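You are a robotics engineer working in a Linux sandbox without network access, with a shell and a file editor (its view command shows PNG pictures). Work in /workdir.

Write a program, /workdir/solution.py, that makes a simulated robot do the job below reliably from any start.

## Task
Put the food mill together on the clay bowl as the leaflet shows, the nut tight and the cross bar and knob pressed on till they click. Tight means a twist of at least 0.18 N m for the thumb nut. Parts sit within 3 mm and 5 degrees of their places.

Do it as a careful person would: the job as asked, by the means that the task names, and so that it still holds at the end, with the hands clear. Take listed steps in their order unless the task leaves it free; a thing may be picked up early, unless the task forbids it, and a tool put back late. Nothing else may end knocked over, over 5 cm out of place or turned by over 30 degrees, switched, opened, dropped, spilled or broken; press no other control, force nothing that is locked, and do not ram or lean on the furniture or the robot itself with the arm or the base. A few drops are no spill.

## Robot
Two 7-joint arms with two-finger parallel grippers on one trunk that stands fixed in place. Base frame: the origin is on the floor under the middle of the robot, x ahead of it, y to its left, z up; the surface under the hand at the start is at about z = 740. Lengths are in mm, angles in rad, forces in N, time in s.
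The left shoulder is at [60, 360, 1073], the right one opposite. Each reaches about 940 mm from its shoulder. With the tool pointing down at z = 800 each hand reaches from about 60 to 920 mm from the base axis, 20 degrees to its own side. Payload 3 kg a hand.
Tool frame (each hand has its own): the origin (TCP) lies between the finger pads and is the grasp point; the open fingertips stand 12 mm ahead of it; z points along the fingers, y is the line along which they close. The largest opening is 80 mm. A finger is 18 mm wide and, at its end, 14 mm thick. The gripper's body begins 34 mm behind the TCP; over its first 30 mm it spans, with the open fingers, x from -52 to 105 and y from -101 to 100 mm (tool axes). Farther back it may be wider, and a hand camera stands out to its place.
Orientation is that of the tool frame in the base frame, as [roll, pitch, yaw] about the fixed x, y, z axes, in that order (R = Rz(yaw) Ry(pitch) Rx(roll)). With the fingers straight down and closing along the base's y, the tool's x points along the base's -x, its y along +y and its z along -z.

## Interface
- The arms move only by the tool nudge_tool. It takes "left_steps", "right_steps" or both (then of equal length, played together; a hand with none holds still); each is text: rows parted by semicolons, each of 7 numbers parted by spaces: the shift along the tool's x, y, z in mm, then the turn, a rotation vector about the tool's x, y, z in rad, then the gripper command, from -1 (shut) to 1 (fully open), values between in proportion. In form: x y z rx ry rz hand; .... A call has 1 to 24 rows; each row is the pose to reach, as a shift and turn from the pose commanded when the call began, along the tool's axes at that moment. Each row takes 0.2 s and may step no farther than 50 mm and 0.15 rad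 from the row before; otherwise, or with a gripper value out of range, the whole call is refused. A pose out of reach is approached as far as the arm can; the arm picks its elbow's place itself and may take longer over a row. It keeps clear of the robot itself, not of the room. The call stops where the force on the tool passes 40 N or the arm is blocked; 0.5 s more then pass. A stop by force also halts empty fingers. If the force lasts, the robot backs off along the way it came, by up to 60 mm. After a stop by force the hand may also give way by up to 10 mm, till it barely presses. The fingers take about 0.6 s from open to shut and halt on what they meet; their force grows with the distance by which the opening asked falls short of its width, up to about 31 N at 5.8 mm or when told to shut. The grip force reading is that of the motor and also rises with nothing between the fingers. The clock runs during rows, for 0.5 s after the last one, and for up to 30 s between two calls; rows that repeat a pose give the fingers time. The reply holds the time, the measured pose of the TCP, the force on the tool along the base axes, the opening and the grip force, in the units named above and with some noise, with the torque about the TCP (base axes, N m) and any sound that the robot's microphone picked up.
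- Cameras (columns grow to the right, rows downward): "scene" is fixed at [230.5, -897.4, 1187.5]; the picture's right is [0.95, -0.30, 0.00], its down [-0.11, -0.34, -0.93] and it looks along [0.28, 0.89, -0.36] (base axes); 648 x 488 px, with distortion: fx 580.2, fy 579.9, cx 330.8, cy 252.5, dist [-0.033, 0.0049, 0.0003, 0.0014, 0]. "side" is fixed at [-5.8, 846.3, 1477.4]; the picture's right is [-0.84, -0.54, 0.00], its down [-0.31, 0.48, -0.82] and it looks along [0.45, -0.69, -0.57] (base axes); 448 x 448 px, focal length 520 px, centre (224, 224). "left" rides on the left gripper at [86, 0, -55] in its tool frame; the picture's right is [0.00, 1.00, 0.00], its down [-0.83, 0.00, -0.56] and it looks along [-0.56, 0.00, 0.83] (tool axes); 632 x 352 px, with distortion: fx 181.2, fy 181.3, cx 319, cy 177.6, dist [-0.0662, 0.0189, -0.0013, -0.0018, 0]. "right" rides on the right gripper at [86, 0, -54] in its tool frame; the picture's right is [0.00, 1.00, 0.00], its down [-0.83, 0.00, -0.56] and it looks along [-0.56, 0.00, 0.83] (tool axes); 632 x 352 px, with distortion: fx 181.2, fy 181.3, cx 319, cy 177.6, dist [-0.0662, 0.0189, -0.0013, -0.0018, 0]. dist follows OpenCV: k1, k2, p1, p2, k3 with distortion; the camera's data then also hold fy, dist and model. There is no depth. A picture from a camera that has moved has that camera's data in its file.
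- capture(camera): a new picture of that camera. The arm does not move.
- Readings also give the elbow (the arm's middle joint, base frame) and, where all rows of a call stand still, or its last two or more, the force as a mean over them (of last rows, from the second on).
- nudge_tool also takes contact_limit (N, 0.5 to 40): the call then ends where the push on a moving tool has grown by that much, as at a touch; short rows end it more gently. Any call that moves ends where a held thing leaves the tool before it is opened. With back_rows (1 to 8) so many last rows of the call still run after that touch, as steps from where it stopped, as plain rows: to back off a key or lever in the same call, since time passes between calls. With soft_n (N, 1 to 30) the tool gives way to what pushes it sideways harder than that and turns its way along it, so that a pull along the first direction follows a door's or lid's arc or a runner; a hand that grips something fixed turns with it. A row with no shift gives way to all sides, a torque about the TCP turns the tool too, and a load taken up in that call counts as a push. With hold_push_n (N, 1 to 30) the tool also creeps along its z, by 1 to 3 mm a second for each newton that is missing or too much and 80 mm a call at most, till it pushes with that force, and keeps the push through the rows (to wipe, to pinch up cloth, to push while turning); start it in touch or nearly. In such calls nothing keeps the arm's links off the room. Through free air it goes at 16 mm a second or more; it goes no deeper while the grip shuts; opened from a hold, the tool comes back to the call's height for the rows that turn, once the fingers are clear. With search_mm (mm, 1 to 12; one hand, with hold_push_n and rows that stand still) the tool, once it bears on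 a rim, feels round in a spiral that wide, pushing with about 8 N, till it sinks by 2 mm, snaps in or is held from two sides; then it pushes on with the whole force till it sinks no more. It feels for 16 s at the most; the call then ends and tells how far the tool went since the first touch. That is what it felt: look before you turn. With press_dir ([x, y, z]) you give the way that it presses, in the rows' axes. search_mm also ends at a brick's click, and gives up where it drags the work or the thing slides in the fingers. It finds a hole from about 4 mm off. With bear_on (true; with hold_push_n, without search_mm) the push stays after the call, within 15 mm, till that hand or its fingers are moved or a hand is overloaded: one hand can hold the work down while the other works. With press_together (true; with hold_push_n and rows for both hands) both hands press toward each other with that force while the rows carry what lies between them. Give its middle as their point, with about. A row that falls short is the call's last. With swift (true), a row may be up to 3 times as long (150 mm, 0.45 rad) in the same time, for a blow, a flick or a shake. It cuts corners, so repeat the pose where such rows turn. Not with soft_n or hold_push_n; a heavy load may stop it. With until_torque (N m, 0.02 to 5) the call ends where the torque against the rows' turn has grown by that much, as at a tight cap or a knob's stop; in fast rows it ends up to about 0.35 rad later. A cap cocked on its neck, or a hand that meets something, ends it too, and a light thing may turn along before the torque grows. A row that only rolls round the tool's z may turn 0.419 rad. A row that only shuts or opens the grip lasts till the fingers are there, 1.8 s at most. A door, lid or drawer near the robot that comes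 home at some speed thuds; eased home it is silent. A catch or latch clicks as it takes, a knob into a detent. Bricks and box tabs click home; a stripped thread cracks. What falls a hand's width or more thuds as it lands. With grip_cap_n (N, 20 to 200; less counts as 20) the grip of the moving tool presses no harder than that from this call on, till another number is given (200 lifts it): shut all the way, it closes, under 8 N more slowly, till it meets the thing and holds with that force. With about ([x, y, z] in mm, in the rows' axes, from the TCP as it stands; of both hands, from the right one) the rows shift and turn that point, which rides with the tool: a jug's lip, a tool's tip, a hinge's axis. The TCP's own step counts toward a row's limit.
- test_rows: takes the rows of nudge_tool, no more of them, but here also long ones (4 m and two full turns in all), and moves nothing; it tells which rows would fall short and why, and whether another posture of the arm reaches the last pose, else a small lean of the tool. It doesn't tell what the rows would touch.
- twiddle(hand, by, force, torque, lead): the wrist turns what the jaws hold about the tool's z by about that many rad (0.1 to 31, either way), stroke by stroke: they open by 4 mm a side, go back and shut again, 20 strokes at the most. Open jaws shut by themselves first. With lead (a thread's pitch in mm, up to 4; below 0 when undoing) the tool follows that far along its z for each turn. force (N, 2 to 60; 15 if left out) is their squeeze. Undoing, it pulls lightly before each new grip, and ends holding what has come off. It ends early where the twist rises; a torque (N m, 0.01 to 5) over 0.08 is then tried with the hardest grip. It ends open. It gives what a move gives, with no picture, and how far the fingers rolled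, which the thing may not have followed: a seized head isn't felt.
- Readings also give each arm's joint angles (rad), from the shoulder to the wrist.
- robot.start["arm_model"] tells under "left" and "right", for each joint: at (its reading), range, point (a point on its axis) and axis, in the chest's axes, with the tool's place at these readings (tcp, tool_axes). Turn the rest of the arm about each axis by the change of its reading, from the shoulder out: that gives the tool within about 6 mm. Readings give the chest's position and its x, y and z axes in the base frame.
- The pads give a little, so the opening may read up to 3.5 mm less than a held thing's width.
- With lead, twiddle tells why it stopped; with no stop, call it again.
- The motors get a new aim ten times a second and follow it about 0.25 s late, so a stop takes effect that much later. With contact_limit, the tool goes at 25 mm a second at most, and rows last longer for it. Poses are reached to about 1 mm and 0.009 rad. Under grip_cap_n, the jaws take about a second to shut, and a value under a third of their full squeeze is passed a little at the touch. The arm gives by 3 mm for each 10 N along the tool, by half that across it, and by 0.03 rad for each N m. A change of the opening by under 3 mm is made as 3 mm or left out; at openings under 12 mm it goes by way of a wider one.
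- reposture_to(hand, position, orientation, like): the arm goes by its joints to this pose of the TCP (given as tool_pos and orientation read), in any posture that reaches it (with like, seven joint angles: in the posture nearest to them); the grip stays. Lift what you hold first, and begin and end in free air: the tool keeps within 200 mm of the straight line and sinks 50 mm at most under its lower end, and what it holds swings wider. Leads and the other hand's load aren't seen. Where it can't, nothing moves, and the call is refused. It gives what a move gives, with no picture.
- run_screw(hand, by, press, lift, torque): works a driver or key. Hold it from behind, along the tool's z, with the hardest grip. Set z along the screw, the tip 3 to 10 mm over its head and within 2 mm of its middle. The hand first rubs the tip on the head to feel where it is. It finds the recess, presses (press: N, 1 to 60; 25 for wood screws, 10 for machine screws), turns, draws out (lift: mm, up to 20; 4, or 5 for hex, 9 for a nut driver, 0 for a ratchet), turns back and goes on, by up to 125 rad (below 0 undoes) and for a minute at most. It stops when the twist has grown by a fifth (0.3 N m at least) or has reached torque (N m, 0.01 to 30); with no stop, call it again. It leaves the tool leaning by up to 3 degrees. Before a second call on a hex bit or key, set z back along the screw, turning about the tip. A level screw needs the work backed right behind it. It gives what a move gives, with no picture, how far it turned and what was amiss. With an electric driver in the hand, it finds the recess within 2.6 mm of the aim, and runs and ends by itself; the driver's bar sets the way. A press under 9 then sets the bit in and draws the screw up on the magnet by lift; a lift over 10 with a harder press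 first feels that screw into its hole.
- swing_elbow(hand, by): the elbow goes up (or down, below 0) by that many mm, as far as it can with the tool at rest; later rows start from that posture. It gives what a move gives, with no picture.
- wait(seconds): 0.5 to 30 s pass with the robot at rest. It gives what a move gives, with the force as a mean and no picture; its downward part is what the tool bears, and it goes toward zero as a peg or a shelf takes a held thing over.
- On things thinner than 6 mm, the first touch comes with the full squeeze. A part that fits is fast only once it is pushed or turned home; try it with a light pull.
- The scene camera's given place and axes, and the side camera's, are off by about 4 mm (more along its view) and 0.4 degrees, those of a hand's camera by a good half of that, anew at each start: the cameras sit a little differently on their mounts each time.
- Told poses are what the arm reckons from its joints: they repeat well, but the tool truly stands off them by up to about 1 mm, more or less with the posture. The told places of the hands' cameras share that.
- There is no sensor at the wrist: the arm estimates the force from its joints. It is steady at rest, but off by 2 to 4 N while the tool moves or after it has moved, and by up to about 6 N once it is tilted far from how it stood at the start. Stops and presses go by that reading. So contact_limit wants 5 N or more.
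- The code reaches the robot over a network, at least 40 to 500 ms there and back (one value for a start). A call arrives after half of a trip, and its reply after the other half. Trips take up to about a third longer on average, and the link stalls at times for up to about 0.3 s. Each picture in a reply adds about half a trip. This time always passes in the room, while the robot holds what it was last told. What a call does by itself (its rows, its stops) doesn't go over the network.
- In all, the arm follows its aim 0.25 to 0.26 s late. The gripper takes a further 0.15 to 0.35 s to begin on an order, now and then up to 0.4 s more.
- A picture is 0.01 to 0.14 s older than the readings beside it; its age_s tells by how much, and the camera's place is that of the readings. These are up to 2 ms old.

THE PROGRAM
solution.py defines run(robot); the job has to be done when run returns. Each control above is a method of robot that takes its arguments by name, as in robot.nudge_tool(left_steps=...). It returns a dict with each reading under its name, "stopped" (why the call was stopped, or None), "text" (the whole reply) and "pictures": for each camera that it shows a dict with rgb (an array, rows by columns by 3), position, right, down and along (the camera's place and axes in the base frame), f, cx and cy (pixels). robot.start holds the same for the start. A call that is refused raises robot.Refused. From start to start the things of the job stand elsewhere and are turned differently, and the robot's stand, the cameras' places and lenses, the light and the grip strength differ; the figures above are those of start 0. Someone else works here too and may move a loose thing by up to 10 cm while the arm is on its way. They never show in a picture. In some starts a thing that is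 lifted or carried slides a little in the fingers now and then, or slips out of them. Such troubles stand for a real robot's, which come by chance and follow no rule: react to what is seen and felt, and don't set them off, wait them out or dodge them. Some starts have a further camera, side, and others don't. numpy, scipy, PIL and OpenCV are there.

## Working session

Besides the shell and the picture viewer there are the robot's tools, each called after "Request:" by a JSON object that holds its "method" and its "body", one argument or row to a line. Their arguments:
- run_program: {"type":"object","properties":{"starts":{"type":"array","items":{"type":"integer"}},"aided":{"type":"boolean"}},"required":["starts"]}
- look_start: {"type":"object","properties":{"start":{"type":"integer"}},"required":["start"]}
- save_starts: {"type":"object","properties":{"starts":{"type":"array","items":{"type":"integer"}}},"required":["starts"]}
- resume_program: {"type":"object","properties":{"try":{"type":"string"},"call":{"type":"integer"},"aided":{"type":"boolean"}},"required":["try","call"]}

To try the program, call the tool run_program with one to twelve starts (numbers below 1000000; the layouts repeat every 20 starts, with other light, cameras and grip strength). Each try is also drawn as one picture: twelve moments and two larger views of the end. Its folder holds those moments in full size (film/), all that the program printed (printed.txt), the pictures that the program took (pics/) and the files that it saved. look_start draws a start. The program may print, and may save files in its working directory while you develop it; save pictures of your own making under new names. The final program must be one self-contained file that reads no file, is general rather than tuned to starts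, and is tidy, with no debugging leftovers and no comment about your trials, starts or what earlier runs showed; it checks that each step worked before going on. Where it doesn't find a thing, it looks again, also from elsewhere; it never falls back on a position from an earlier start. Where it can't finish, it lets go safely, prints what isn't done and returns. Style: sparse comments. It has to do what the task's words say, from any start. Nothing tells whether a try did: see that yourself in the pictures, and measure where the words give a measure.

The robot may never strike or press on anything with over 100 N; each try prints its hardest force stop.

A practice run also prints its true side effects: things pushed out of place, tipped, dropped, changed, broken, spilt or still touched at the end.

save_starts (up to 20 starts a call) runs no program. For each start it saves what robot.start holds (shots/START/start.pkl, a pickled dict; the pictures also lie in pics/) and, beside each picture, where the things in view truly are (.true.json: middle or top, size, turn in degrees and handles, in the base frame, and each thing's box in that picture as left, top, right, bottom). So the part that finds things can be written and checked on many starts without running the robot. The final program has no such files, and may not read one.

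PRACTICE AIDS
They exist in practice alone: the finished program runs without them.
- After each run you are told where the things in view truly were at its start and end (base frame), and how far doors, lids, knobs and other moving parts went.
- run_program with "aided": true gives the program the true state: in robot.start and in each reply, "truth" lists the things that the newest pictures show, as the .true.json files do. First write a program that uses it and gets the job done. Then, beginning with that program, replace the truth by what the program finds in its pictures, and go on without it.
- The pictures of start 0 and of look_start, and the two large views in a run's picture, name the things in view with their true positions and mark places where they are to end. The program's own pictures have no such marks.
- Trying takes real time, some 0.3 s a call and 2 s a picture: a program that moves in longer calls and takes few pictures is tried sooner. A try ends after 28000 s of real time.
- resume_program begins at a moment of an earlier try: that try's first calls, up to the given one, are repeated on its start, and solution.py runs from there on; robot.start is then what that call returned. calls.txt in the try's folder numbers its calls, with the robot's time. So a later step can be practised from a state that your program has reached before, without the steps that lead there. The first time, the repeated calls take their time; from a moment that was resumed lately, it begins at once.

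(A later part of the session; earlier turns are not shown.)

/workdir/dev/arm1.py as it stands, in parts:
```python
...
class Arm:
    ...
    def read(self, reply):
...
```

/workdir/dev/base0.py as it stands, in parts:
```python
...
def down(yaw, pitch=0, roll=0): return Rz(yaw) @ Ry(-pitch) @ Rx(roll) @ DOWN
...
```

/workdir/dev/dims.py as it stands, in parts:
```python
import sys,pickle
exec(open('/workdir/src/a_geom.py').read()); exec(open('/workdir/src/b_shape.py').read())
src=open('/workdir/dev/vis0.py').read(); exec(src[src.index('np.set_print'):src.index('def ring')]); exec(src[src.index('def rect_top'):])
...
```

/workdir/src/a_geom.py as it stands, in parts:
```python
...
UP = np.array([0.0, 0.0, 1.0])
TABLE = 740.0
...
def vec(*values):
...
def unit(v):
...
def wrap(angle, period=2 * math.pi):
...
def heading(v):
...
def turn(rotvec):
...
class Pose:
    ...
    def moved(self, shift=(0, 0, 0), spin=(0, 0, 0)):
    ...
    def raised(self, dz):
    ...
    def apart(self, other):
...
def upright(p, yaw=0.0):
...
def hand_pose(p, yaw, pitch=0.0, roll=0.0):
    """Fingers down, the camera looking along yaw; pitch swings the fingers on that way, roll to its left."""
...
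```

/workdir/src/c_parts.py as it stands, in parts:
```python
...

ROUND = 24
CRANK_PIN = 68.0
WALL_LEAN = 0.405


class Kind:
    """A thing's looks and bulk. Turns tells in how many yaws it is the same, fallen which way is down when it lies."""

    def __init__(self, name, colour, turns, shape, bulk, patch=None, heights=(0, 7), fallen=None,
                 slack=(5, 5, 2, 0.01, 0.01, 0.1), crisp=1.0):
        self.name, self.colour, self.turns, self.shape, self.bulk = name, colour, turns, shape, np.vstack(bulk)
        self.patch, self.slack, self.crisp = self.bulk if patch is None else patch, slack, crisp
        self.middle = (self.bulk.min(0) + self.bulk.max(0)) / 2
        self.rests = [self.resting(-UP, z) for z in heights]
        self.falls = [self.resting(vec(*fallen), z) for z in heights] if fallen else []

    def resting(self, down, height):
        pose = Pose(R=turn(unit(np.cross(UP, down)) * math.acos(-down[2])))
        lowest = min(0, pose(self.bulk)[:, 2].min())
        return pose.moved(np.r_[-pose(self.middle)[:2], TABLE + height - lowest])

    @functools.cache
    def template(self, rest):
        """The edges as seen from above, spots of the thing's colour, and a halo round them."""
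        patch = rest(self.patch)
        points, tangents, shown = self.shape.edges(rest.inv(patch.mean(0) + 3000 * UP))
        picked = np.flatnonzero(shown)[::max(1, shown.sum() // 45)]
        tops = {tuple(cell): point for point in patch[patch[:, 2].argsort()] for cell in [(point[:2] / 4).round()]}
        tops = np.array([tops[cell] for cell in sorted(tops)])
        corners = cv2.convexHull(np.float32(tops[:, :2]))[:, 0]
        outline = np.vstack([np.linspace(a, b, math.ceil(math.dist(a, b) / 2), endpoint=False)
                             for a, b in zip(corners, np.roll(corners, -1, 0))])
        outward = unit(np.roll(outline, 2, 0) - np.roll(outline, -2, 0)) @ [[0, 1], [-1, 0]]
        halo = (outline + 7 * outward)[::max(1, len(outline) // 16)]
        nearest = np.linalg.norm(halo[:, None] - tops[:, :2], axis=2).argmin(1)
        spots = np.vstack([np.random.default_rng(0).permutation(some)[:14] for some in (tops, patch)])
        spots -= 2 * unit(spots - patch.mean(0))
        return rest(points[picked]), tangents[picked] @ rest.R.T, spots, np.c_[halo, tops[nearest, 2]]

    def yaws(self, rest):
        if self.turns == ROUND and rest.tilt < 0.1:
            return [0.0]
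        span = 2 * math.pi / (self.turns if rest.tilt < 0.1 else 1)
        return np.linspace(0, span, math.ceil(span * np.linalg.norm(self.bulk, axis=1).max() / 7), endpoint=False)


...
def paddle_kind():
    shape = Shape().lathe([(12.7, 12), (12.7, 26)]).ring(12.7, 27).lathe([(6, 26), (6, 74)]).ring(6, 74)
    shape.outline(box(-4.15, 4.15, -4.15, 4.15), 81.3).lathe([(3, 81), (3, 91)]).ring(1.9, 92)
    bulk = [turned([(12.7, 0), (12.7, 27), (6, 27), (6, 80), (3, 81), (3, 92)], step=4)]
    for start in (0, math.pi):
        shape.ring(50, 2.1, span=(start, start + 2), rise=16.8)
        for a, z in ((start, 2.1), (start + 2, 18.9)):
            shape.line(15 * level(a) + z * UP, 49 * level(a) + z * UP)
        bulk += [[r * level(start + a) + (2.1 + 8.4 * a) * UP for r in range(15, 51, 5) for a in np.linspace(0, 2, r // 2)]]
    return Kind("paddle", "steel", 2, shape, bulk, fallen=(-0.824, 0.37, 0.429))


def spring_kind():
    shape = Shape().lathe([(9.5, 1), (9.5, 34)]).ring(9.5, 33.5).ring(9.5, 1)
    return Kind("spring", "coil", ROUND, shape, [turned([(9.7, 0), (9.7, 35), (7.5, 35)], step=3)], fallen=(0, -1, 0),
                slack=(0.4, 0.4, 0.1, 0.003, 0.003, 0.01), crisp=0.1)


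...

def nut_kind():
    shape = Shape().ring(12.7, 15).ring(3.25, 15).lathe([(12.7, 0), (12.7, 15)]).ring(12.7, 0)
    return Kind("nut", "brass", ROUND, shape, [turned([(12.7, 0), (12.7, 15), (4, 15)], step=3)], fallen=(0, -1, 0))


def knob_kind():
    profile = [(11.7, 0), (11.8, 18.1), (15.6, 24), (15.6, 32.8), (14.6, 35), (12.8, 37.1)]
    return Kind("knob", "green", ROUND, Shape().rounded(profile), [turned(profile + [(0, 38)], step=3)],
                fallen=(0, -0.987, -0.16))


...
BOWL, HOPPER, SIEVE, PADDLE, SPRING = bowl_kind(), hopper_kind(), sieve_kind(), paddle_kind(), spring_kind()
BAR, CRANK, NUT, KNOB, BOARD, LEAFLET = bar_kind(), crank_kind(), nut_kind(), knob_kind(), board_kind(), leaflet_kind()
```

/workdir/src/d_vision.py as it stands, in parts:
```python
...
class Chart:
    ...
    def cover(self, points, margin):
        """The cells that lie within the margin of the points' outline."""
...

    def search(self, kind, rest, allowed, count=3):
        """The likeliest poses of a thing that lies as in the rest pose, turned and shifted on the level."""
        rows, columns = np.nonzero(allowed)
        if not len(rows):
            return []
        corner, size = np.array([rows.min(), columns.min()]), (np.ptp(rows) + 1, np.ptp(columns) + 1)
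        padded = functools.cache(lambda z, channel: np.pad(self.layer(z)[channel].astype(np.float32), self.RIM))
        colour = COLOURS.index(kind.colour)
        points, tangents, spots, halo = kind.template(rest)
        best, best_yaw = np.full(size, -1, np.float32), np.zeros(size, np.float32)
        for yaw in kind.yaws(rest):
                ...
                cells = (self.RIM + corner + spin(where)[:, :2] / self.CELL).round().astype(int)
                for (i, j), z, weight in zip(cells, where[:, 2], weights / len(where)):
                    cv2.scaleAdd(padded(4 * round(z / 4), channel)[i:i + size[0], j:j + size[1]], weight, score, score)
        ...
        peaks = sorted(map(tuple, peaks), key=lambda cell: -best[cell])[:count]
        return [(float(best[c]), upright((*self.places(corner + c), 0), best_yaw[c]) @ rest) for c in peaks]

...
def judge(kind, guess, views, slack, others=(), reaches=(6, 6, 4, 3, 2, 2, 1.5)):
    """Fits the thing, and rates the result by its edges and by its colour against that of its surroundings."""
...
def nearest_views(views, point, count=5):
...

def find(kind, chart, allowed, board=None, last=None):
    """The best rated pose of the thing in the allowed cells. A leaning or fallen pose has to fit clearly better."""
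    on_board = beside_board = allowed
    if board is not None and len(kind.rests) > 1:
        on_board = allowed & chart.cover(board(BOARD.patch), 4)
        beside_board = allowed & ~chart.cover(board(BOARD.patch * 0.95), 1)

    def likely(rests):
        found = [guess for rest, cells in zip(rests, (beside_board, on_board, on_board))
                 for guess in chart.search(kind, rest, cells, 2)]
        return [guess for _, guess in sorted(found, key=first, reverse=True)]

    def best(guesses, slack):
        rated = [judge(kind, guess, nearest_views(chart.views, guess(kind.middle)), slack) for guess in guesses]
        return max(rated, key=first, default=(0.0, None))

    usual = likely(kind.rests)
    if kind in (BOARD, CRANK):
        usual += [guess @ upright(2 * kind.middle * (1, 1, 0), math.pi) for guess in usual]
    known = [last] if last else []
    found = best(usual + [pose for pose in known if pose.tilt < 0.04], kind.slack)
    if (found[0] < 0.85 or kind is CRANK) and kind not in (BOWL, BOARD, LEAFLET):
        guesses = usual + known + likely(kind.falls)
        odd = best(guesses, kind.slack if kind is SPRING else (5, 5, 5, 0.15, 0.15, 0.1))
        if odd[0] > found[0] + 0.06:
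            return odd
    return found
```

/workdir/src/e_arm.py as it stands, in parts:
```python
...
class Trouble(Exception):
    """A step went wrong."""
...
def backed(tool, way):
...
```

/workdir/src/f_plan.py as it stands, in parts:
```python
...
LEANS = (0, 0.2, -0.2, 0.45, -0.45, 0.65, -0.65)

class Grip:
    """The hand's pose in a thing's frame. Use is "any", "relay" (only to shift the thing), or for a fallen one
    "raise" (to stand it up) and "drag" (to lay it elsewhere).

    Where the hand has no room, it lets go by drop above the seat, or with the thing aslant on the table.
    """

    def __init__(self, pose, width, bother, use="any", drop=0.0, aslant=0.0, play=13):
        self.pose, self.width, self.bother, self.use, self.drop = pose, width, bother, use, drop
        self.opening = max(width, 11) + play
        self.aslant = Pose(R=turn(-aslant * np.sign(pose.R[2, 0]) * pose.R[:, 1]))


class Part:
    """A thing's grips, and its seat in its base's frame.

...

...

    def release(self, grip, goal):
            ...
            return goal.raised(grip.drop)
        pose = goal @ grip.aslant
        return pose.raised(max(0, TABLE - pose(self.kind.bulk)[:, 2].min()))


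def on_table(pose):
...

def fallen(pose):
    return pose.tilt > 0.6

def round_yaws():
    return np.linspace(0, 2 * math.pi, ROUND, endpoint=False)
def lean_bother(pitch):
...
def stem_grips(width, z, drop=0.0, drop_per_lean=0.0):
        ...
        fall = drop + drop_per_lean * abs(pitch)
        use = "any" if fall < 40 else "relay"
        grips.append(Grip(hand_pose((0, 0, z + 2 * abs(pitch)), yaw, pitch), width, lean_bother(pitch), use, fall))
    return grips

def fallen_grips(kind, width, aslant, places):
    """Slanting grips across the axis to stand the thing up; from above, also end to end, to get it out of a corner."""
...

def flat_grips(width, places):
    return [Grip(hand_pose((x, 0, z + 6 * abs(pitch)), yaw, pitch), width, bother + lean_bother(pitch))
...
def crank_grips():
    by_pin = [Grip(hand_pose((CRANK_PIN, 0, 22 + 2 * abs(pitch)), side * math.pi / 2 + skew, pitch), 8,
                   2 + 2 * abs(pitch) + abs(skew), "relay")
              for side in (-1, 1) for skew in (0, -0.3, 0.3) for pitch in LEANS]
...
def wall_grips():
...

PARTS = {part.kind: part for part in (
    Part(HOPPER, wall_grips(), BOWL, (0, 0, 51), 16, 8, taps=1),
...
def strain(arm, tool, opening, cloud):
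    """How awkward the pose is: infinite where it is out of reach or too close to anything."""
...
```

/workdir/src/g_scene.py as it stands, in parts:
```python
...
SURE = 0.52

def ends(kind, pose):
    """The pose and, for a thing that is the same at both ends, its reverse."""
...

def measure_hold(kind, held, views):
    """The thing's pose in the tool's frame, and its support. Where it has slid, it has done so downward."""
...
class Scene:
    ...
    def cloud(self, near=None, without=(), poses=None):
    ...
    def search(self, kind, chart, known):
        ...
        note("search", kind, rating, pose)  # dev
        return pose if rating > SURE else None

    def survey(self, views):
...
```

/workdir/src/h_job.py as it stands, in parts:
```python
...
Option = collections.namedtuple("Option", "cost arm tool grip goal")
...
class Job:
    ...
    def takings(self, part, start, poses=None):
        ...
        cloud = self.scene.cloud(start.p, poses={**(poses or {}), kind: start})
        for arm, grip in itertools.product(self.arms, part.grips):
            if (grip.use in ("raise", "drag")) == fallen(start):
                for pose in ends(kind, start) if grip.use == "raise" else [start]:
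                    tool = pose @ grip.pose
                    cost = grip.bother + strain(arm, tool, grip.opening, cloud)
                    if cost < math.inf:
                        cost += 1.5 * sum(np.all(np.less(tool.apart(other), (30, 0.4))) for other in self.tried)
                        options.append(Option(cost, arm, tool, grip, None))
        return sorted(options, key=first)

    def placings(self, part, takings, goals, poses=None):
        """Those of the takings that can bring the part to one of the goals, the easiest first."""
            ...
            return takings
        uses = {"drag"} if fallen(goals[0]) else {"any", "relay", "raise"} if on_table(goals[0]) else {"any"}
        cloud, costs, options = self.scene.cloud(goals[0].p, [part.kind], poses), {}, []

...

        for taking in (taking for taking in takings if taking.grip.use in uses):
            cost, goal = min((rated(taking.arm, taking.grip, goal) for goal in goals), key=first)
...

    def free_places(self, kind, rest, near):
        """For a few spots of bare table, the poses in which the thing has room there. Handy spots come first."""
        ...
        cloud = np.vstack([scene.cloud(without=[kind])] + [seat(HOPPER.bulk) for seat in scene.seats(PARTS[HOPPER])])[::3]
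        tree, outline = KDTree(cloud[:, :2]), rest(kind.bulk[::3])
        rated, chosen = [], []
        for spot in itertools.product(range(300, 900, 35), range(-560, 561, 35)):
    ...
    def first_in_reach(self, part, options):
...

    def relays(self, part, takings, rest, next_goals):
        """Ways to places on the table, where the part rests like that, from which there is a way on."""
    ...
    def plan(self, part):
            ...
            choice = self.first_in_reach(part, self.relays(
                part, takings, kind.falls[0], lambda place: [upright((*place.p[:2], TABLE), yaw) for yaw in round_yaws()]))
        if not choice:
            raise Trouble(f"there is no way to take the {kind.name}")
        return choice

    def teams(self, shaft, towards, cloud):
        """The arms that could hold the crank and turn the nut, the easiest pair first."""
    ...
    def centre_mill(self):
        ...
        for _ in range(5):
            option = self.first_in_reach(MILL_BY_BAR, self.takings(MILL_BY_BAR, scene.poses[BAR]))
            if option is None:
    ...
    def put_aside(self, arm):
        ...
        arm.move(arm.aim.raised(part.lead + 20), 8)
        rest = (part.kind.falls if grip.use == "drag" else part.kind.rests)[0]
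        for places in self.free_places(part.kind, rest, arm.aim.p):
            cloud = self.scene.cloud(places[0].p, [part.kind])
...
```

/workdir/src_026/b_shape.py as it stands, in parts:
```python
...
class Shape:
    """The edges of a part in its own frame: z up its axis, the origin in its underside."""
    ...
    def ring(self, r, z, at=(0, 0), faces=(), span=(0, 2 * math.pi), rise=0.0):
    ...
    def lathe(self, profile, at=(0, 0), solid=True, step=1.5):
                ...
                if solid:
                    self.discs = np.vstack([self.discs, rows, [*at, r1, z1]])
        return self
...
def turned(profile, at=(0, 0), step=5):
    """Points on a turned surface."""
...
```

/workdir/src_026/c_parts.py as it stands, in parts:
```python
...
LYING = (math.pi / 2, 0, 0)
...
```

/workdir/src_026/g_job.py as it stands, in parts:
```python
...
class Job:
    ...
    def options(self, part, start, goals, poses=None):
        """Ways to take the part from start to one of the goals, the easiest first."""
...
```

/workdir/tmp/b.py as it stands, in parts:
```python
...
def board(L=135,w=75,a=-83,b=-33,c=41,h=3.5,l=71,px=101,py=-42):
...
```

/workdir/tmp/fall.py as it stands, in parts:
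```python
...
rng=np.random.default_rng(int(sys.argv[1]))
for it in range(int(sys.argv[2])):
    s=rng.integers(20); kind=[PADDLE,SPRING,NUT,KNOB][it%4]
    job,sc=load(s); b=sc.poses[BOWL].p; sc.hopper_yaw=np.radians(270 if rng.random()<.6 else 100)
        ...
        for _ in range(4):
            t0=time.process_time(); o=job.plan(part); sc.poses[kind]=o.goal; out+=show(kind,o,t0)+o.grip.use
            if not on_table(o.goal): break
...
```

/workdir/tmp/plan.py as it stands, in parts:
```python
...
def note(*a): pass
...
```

View /workdir/tmp/a.png

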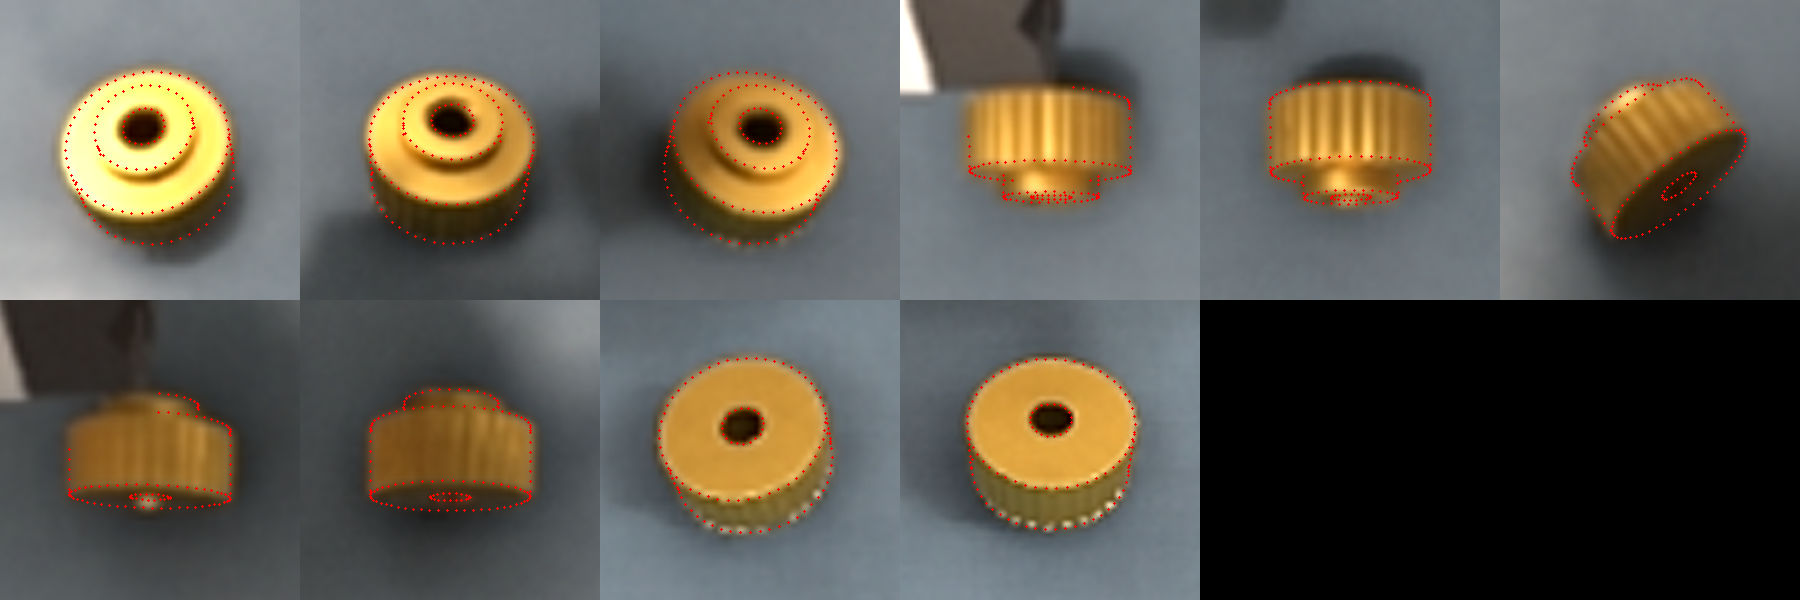

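```bash
cd /workdir && cat > tmp/ed.py <<'E'
def sub(f,a,b,n=1):
    s=open('/workdir/src/'+f).read(); assert s.count(a)>=1,(f,a); assert n==0 or s.count(a)==n,(f,a,s.count(a)); open('/workdir/src/'+f,'w').write(s.replace(a,b))
def cut(f,a,b,new):
    s=open('/workdir/src/'+f).read(); i=s.index(a); j=s.index(b,i) if b else len(s); open('/workdir/src/'+f,'w').write(s[:i]+new+s[j:])
E
python3 - <<'E'
exec(open('tmp/ed.py').read())
cut('c_parts.py','class Kind:','    @functools.cache','''class Kind:
    """A thing's looks and bulk. Turns tells in how many yaws it is the same.

    Falls tells which way is down when it lies, and when it is upside down; heights, on what it may rest.
    """

    def __init__(self, name, colour, turns, shape, bulk, patch=None, heights=(0, 7), falls=(),
                 slack=(5, 5, 2, 0.01, 0.01, 0.1), crisp=1.0):
        self.name, self.colour, self.turns, self.shape, self.bulk = name, colour, turns, shape, np.vstack(bulk)
        self.patch, self.heights = self.bulk if patch is None else patch, heights
        self.slack, self.crisp = slack, crisp
        self.middle = (self.bulk.min(0) + self.bulk.max(0)) / 2
        self.rests = [self.resting(vec(*down)) for down in (-UP, *falls)]

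    def resting(self, down):
        pose = Pose(R=turn(unit(np.cross(UP, down) + (1e-6, 0, 0)) * math.acos(-down[2])))
        return pose.moved(np.r_[-pose(self.middle)[:2], TABLE - self.lowest(pose)])

    def lowest(self, pose):
        return min(pose.p[2], pose(self.bulk)[:, 2].min())

    def posture(self, pose):
        return int(np.argmin([abs(rest.tilt - pose.tilt) for rest in self.rests]))

    def hover(self, pose):
        """How far the thing is above, or below, the nearest surface that it may rest on."""
        return min((self.lowest(pose) - TABLE - height for height in self.heights), key=abs)

''')
sub('c_parts.py','ROUND = 24\n','ROUND = 24\nSTANDING, LYING, INVERTED = range(3)\n')
sub('c_parts.py','''        if self.turns == ROUND and rest.tilt < 0.1:
            return [0.0]
        span = 2 * math.pi / (self.turns if rest.tilt < 0.1 else 1)
''','''        turns = 1 if self.posture(rest) == LYING else self.turns
        if turns == ROUND:
            return [0.0]
        span = 2 * math.pi / turns
''')
sub('c_parts.py','fallen=(-0.824, 0.37, 0.429))','falls=[(-0.824, 0.37, 0.429)])')
sub('c_parts.py','''step=3)], fallen=(0, -1, 0),
                slack=''','''step=3)],
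                falls=[(0, -1, 0)], slack=''')
cut('c_parts.py','def nut_kind','def knob_kind','''def nut_kind():
    profile = [(7.5, 0), (7.5, 4), (12.8, 4), (12.8, 15)]
    shape = Shape().lathe(profile).ring(12.8, 15).ring(3.25, 15).ring(12.8, 4).ring(7.5, 0).ring(3.25, 0)
    return Kind("nut", "brass", ROUND, shape, [turned([(4, 0), *profile, (4, 15)], step=3)], falls=[(0, -1, 0), UP])


''')
sub('c_parts.py','fallen=(0, -0.987, -0.16))','falls=[(0, -0.987, -0.16), UP])')
sub('b_shape.py','np.vstack([self.discs, rows, [*at, r1, z1]])','np.vstack([self.discs, rows, [*at, r0, z0], [*at, r1, z1]])')
sub('d_vision.py','def search(self, kind, rest, allowed, count=3):','def search(self, kind, rest, allowed, height=0, count=3):')
sub('d_vision.py','''                for (i, j), z, weight in zip(cells, where[:, 2], weights''','''                for (i, j), z, weight in zip(cells, where[:, 2] + height, weights''')
sub('d_vision.py','upright((*self.places(corner + c), 0), best_yaw[c])','upright((*self.places(corner + c), height), best_yaw[c])')
cut('d_vision.py','def find(',None,'''def find(kind, chart, allowed, board=None, last=None):
    """The best rated pose of the thing in the allowed cells. A leaning or fallen pose has to fit clearly better."""
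    on_board = beside_board = allowed
    if board is not None and len(kind.heights) > 1:
        on_board = allowed & chart.cover(board(BOARD.patch), 4)
        beside_board = allowed & ~chart.cover(board(BOARD.patch * 0.95), 1)

    def likely(rest):
        guesses = [guess for height in kind.heights
                   for _, guess in chart.search(kind, rest, on_board if height else beside_board, height, 2)]
        if kind in (BOARD, CRANK) or (kind is NUT and kind.posture(rest) == LYING):
            guesses += [Pose(guess(kind.middle)) @ upright((0, 0, 0), math.pi) @ Pose(-guess(kind.middle)) @ guess
                        for guess in guesses]
        return guesses

    def rated(guess, slack, handicap):
        rating, pose = judge(kind, guess, nearest_views(chart.views, guess(kind.middle)), slack)
        return rating - handicap - 0.03 * np.clip(abs(kind.hover(pose)) - 1, 0, 3), rating, pose

    guesses = [guess for rest in kind.rests for guess in likely(rest)] + [last] * (last is not None)
    found = [rated(guess, kind.slack, 0.06 * (guess.tilt > 0.04)) for guess in guesses]
    if kind not in (BOWL, BOARD, LEAFLET, SPRING):
        found += [rated(guess, (5, 5, 5, 0.15, 0.15, 0.1), 0.06 + 0.06 * (guess.tilt > 0.6)) for guess in guesses]
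    return max(found, key=first, default=(0, 0.0, None))[1:]
''')
cut('f_plan.py','class Grip:','class Part:','''class Grip:
    """The hand's pose in a thing's frame. A relay grip only serves to bring the thing from one posture on the table
    to another.

    Where the hand has no room, it lets go by drop above the seat, or with the thing aslant on the table.
    """

    def __init__(self, pose, width, bother, relay=None, drop=0.0, aslant=0.0, play=13):
        self.pose, self.width, self.bother, self.drop, self.aslant = pose, width, bother, drop, aslant
        self.final, (self.takes, self.leaves) = relay is None, relay or (STANDING, STANDING)
        self.opening = max(width, 11) + play


''')
sub('f_plan.py','''        pose = goal @ grip.aslant
        return pose.raised(max(0, TABLE - pose(self.kind.bulk)[:, 2].min()))
''','''        hand = goal.R @ grip.pose.R
        pose = goal.moved(spin=-grip.aslant * np.sign(hand[2, 0]) * hand[:, 1])
        return pose.raised(TABLE - self.kind.lowest(pose))
''')
cut('f_plan.py','def fallen(','def round_yaws','')
sub('f_plan.py','''        use = "any" if fall < 40 else "relay"
        grips.append(Grip(hand_pose((0, 0, z + 2 * abs(pitch)), yaw, pitch), width, lean_bother(pitch), use, fall))''','''        relay = None if fall < 40 else (STANDING, STANDING)
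        grips.append(Grip(hand_pose((0, 0, z + 2 * abs(pitch)), yaw, pitch), width, lean_bother(pitch), relay, fall))''')
sub('f_plan.py','2 + 2 * abs(pitch) + abs(skew), "relay")','2 + 2 * abs(pitch) + abs(skew), (STANDING, STANDING))')
cut('f_plan.py','def fallen_grips','def flat_grips','''def tipping_grips(kind, posture, width, aslant, places):
    """Slanting grips that turn a fallen thing into the next better posture."""
    return [Grip(backed(hand_pose((0, 0, z), heading(kind.rests[LYING].R[2]) + flip, pitch), back), width, 0,
                 (posture, posture - 1), aslant=aslant) for flip in (0, math.pi) for z, back, pitch in places]


def lying_grips(kind, width, z):
    """Grips from above, across the thing or end to end, that get it out of a corner."""
    rest, length, grips = kind.rests[LYING], 2 * kind.middle[2], []
    holds = [(rest((0, 0, z)), 0, width)] + [(rest(kind.middle), math.pi / 2, length)] * (kind in (SPRING, KNOB))
    for (place, skew, span), flip, pitch, (lift, play) in itertools.product(holds, (0, math.pi), LEANS, ((0, 13), (4, 7))):
        hand = hand_pose((*place[:2], TABLE + 13.5 + lift + 6 * abs(pitch)), heading(rest.R[:, 2]) + skew + flip, pitch)
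        grips.append(Grip(rest.inv @ hand, span, lean_bother(pitch) + skew + lift / 2, (LYING, LYING), play=play))
    return grips


''')
cut('f_plan.py','PARTS = {','MILL_BY_BAR','''def paddle_grips():
    return (stem_grips(12, 64) + lying_grips(PADDLE, 12, 70)
            + tipping_grips(PADDLE, LYING, 12, 0.45, [(70, 4, -1.45), (70, 4, 1.3)]))


def spring_grips():
    return (stem_grips(19.4, 22, 20, 30) + lying_grips(SPRING, 19.4, 18)
            + tipping_grips(SPRING, LYING, 19.4, 0.2, [(20, 6, -1.1), (24, 6, -1.2), (24, 8, 0.8)]))


def nut_grips():
    return (stem_grips(25.4, 14) + lying_grips(NUT, 25.4, 9.5)
            + tipping_grips(NUT, LYING, 25.4, 0.3, [(14, 4, -1.1), (14, 5, 0.8)])
            + tipping_grips(NUT, INVERTED, 25.4, 0.3, [(-1, 0, 2.67), (-2, 0, -2.37)]))


def knob_grips():
    return (stem_grips(31, 28) + lying_grips(KNOB, 31, 28)
            + tipping_grips(KNOB, LYING, 31, 0, [(28, 3, -0.95), (28, 3, 0.6)])
            + tipping_grips(KNOB, INVERTED, 23.5, 0.5, [(5, 0, 2.6), (5, 0, -2.35)]))


PARTS = {part.kind: part for part in (
    Part(HOPPER, wall_grips(), BOWL, (0, 0, 51), 16, 8, taps=1),
    Part(SIEVE, stem_grips(12, 17.5, 18, 120), HOPPER, (0, 0, 3), 24, 22, taps=1),
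    Part(PADDLE, paddle_grips(), SIEVE, (0, 0, 3), 20, 6),
    Part(SPRING, spring_grips(), PADDLE, (0, 0, 28), 66, 24, taps=7),
    Part(BAR, flat_grips(24, [(0, 8.5, 0), (0, 13, 1), (22, 13, 3), (-22, 13, 3)]), HOPPER, (0, 0, 70), 30, 7.5,
         clicks=True),
    Part(CRANK, crank_grips(), PADDLE, (0, 0, 74), 20, 3.5),
    Part(NUT, nut_grips(), PADDLE, (0, 0, 88), 6, 2.2),
    Part(KNOB, knob_grips(), CRANK, (CRANK_PIN, 0, 8), 20, 9, clicks=True))}
''')
cut('g_scene.py','def ends(','def measure_hold','''def twins(kind, pose):
    """Poses that look the same as this one, as far as its grips don't cover them."""
    if kind.posture(pose) == INVERTED:
        return [pose @ upright((0, 0, 0), yaw) for yaw in round_yaws()]
    reverse = pose @ Pose(2 * kind.middle * UP, turn([math.pi, 0, 0]))
    return [pose, reverse] if kind is SPRING and kind.posture(pose) == LYING else [pose]


def alike(kind, pose, reference):
    """Of the poses that look the same as this one, the nearest to the reference."""
    pose = max(twins(kind, pose), key=lambda twin: twin.R[:, 2] @ reference.R[:, 2])
    twist = (pose.inv @ reference).yaw
    return pose @ upright((0, 0, 0), twist - (kind.turns < ROUND) * wrap(twist, 2 * math.pi / kind.turns))


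''')
sub('g_scene.py','''        return pose if rating > SURE else None
''','''        if rating < SURE:
            return None
        hover = kind.hover(pose)
        return pose.raised(np.clip(hover, -1, 1.5) - hover) if hover < 4 else pose
''')
sub('h_job.py','''        for arm, grip in itertools.product(self.arms, part.grips):
            if (grip.use in ("raise", "drag")) == fallen(start):
                for pose in ends(kind, start) if grip.use == "raise" else [start]:
                    tool = pose @ grip.pose
                    cost = grip.bother + strain(arm, tool, grip.opening, cloud)
                    if cost < math.inf:
                        cost += 1.5 * sum(np.all(np.less(tool.apart(other), (30, 0.4))) for other in self.tried)
                        options.append(Option(cost, arm, tool, grip, None))
''','''        grips = [grip for grip in part.grips if grip.takes == kind.posture(start)]
        for arm, pose, grip in itertools.product(self.arms, twins(kind, start), grips):
            tool = pose @ grip.pose
            cost = grip.bother + strain(arm, tool, grip.opening, cloud)
            if cost < math.inf:
                cost += 1.5 * sum(np.all(np.less(tool.apart(other), (30, 0.4))) for other in self.tried)
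                options.append(Option(cost, arm, tool, grip, None))
''')
sub('h_job.py','''        uses = {"drag"} if fallen(goals[0]) else {"any", "relay", "raise"} if on_table(goals[0]) else {"any"}
''','''        takings = [taking for taking in takings if taking.grip.leaves == part.kind.posture(goals[0])
                   and (taking.grip.final or on_table(goals[0]))]
''')
sub('h_job.py','for taking in (taking for taking in takings if taking.grip.use in uses):','for taking in takings:')
sub('h_job.py','def free_places(self, kind, rest, near):','def free_places(self, kind, posture, near):')
sub('h_job.py','''        tree, outline = KDTree(cloud[:, :2]), rest(kind.bulk[::3])
        rated, chosen = [], []''','''        tree, rest = KDTree(cloud[:, :2]), kind.rests[posture]
        outline, rated, chosen = rest(kind.bulk[::3]), [], []''')
cut('h_job.py','    def relays(','    def teams(','''    def relays(self, part, takings, posture):
        """Ways to put the part on the table in that posture, at places from which there is a way on."""
        kind, relays = part.kind, []
        for places in self.free_places(kind, posture, self.scene.poses[kind].p):
            for goals in [places] if kind.turns == ROUND and posture == STANDING else [[place] for place in places[::2]]:
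                if there := self.placings(part, takings, goals)[:6]:
                    stood = [upright((*there[0].goal.p[:2], TABLE), yaw) for yaw in round_yaws()]
                    onward = self.placings(part, self.takings(part, there[0].goal),
                                           self.scene.seats(part) if posture == STANDING else stood)
                    relays += [option._replace(cost=option.cost + best.cost) for option in there for best in onward[:1]]
            if len(relays) > 10:
                break
        note("relays", kind, posture, [(round(o[0], 1), o[1].name) for o in sorted(relays, key=first)[:2]])  # dev
        return relays

    def plan(self, part):
        """A way straight to the part's seat, else to a better place or posture on the table."""
        takings, seats = self.takings(part, self.scene.poses[part.kind]), self.scene.seats(part)
        direct = self.placings(part, takings, seats) if seats else []
        note("options", part.kind, len(takings), [(round(o[0], 1), o[1].name) for o in direct[:2]])  # dev
        choice = self.first_in_reach(part, [option for option in direct if option.cost < 8])
        for posture in sorted({taking.grip.leaves for taking in takings}):
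            choice = choice or self.first_in_reach(part, direct + self.relays(part, takings, posture))
        if not choice:
            raise Trouble(f"there is no way to take the {part.kind.name}")
        return choice

''')
sub('h_job.py','''        rest = (part.kind.falls if grip.use == "drag" else part.kind.rests)[0]
        for places in self.free_places(part.kind, rest, arm.aim.p):''','''        for places in self.free_places(part.kind, grip.leaves, arm.aim.p):''')
s=open('tmp/fall.py').read()
s=s.replace("kind.falls[0]","kind.rests[rng.integers(1,len(kind.rests))]").replace("o.grip.use","f'{o.grip.takes}>{o.grip.leaves}'").replace("[PADDLE,SPRING,NUT,KNOB][it%4]","[globals()[k] for k in sys.argv[3:]][it%len(sys.argv[3:])]")
open('tmp/fall.py','w').write(s)
E
(OMP_NUM_THREADS=1 timeout 500 python3 tmp/fall.py 1 14 NUT > tmp/det_a.txt 2>&1 &) ; OMP_NUM_THREADS=1 timeout 500 python3 tmp/fall.py 2 14 KNOB KNOB SPRING > tmp/det_b.txt 2>&1; sleep 15; cat tmp/det_a.txt tmp/det_b.txt | sed 's/there is no way to take the//' | cut -c1-170
```

```text
9 (568.4 -192.1 755.0 y0.0 t180.0)  room 39 mill 349 FAIL  nut 1s take66
5 (538.3 -248.0 752.8 y-75.4 t90.0)  room 41 mill 340 nutR p-1.6>tab(7,2s)1>1 nutR p-1.1>tab(6,7s)1>0 nutR(2)0>0
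2 (532.9 -308.2 752.8 y-89.1 t90.0)  room 42 mill 340 nutR p-1.1>tab(8,8s)1>0 nutR(2)0>0
1 (470.3 -30.3 752.8 y99.9 t90.0)  room 13 mill 220 nutR p1.6>tab(7,4s)1>1 nutR p-1.1>tab(6,5s)1>0 nutL(2)0>0
14 (657.0 -188.5 752.8 y-138.7 t90.0)  room 81 mill 271 nutR p-1.1>tab(7,7s)1>0 nutR(2)0>0
15 (562.0 -303.4 755.0 y0.0 t180.0)  room 27 mill 345 FAIL  nut 1s take54
4 (685.4 -35.8 752.8 y170.3 t90.0)  room 78 mill 212 nutR p1.6>tab(8,3s)1>1 nutR p-1.1>tab(6,6s)1>0 nutL(2)0>0
12 (514.6 -192.0 752.8 y77.7 t90.0)  room 3 mill 324 nutR p0.8>tab(6,8s)1>0 nutL(2)0>0
13 (424.8 -105.0 762.0 y0.0 t180.0) ON room 9 mill 347 FAIL  nut 1s take18
6 (778.0 -341.0 752.8 y64.5 t90.0)  room 54 mill 385 nutR p1.6>tab(7,3s)1>1 nutL p-1.1>tab(6,7s)1>0 nutL(2)0>0
11 (409.7 -450.2 752.8 y137.3 t90.0)  room 121 mill 547 nutR p0.8>tab(6,7s)1>0 nutR(2)0>0
0 (564.5 -324.0 755.0 y0.0 t180.0)  room 24 mill 430 FAIL  nut 1s take18
19 (753.1 -5.3 755.0 y0.0 t180.0)  room 31 mill 168 FAIL  nut 0s take0
18 (680.1 -111.2 755.0 y0.0 t180.0)  room 88 mill 380 FAIL  nut 1s take60
16 (587.8 -386.1 778.0 y0.0 t180.0)  room 100 mill 411 FAIL  knob 1s take42
8 (558.0 -225.5 751.5 y141.4 t80.8)  room 23 mill 264 knoR p1.4>tab(6,5s)1>1 knoR p-0.9>tab(6,8s)1>0 knoL(2)0>0
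3 (436.3 -242.5 749.7 y72.9 t90.0)  room 28 mill 456 sprL p-1.2>tab(7,4s)1>0 sprL(3)0>0
8 (583.0 -134.7 778.0 y0.0 t180.0)  room 42 mill 173 FAIL  knob 1s take18
9 (585.6 -179.9 778.0 y0.0 t180.0)  room 53 mill 339 FAIL  knob 1s take66
12 (561.0 -228.8 749.7 y164.8 t90.0)  room 41 mill 359 sprR p-1.2>tab(7,8s)1>0 sprR(3)0>0
6 (665.3 -233.7 778.0 y0.0 t180.0)  room 73 mill 253 FAIL  knob 1s take50
8 (581.0 -276.8 751.5 y-59.3 t80.8)  room 17 mill 315 knoR p-0.9>tab(7,8s)1>0 knoR(2)0>0
1 (380.3 184.3 749.7 y114.9 t90.0)  room 0 mill 142 FAIL  spring 0s take0
4 (639.3 -103.0 751.5 y75.8 t80.8)  room 54 mill 283 knoR p-1.4>tab(6,7s)1>1 knoR p-0.9>tab(6,8s)1>0 knoL(2)0>0
15 (408.8 -35.9 751.5 y21.5 t80.8)  room 32 mill 180 knoL p-0.1>tab(14,4s)1>1 knoL p-0.9>tab(6,8s)1>0 knoR(2)0>0
13 (716.4 -16.4 749.7 y139.2 t90.0)  room 36 mill 158 FAIL  spring 0s take0
4 (700.7 -45.2 778.0 y0.0 t180.0)  room 62 mill 221 FAIL  knob 1s take18
19 (543.2 -201.2 785.0 y0.0 t180.0) ON room 17 mill 355 FAIL  knob 1s take66
```

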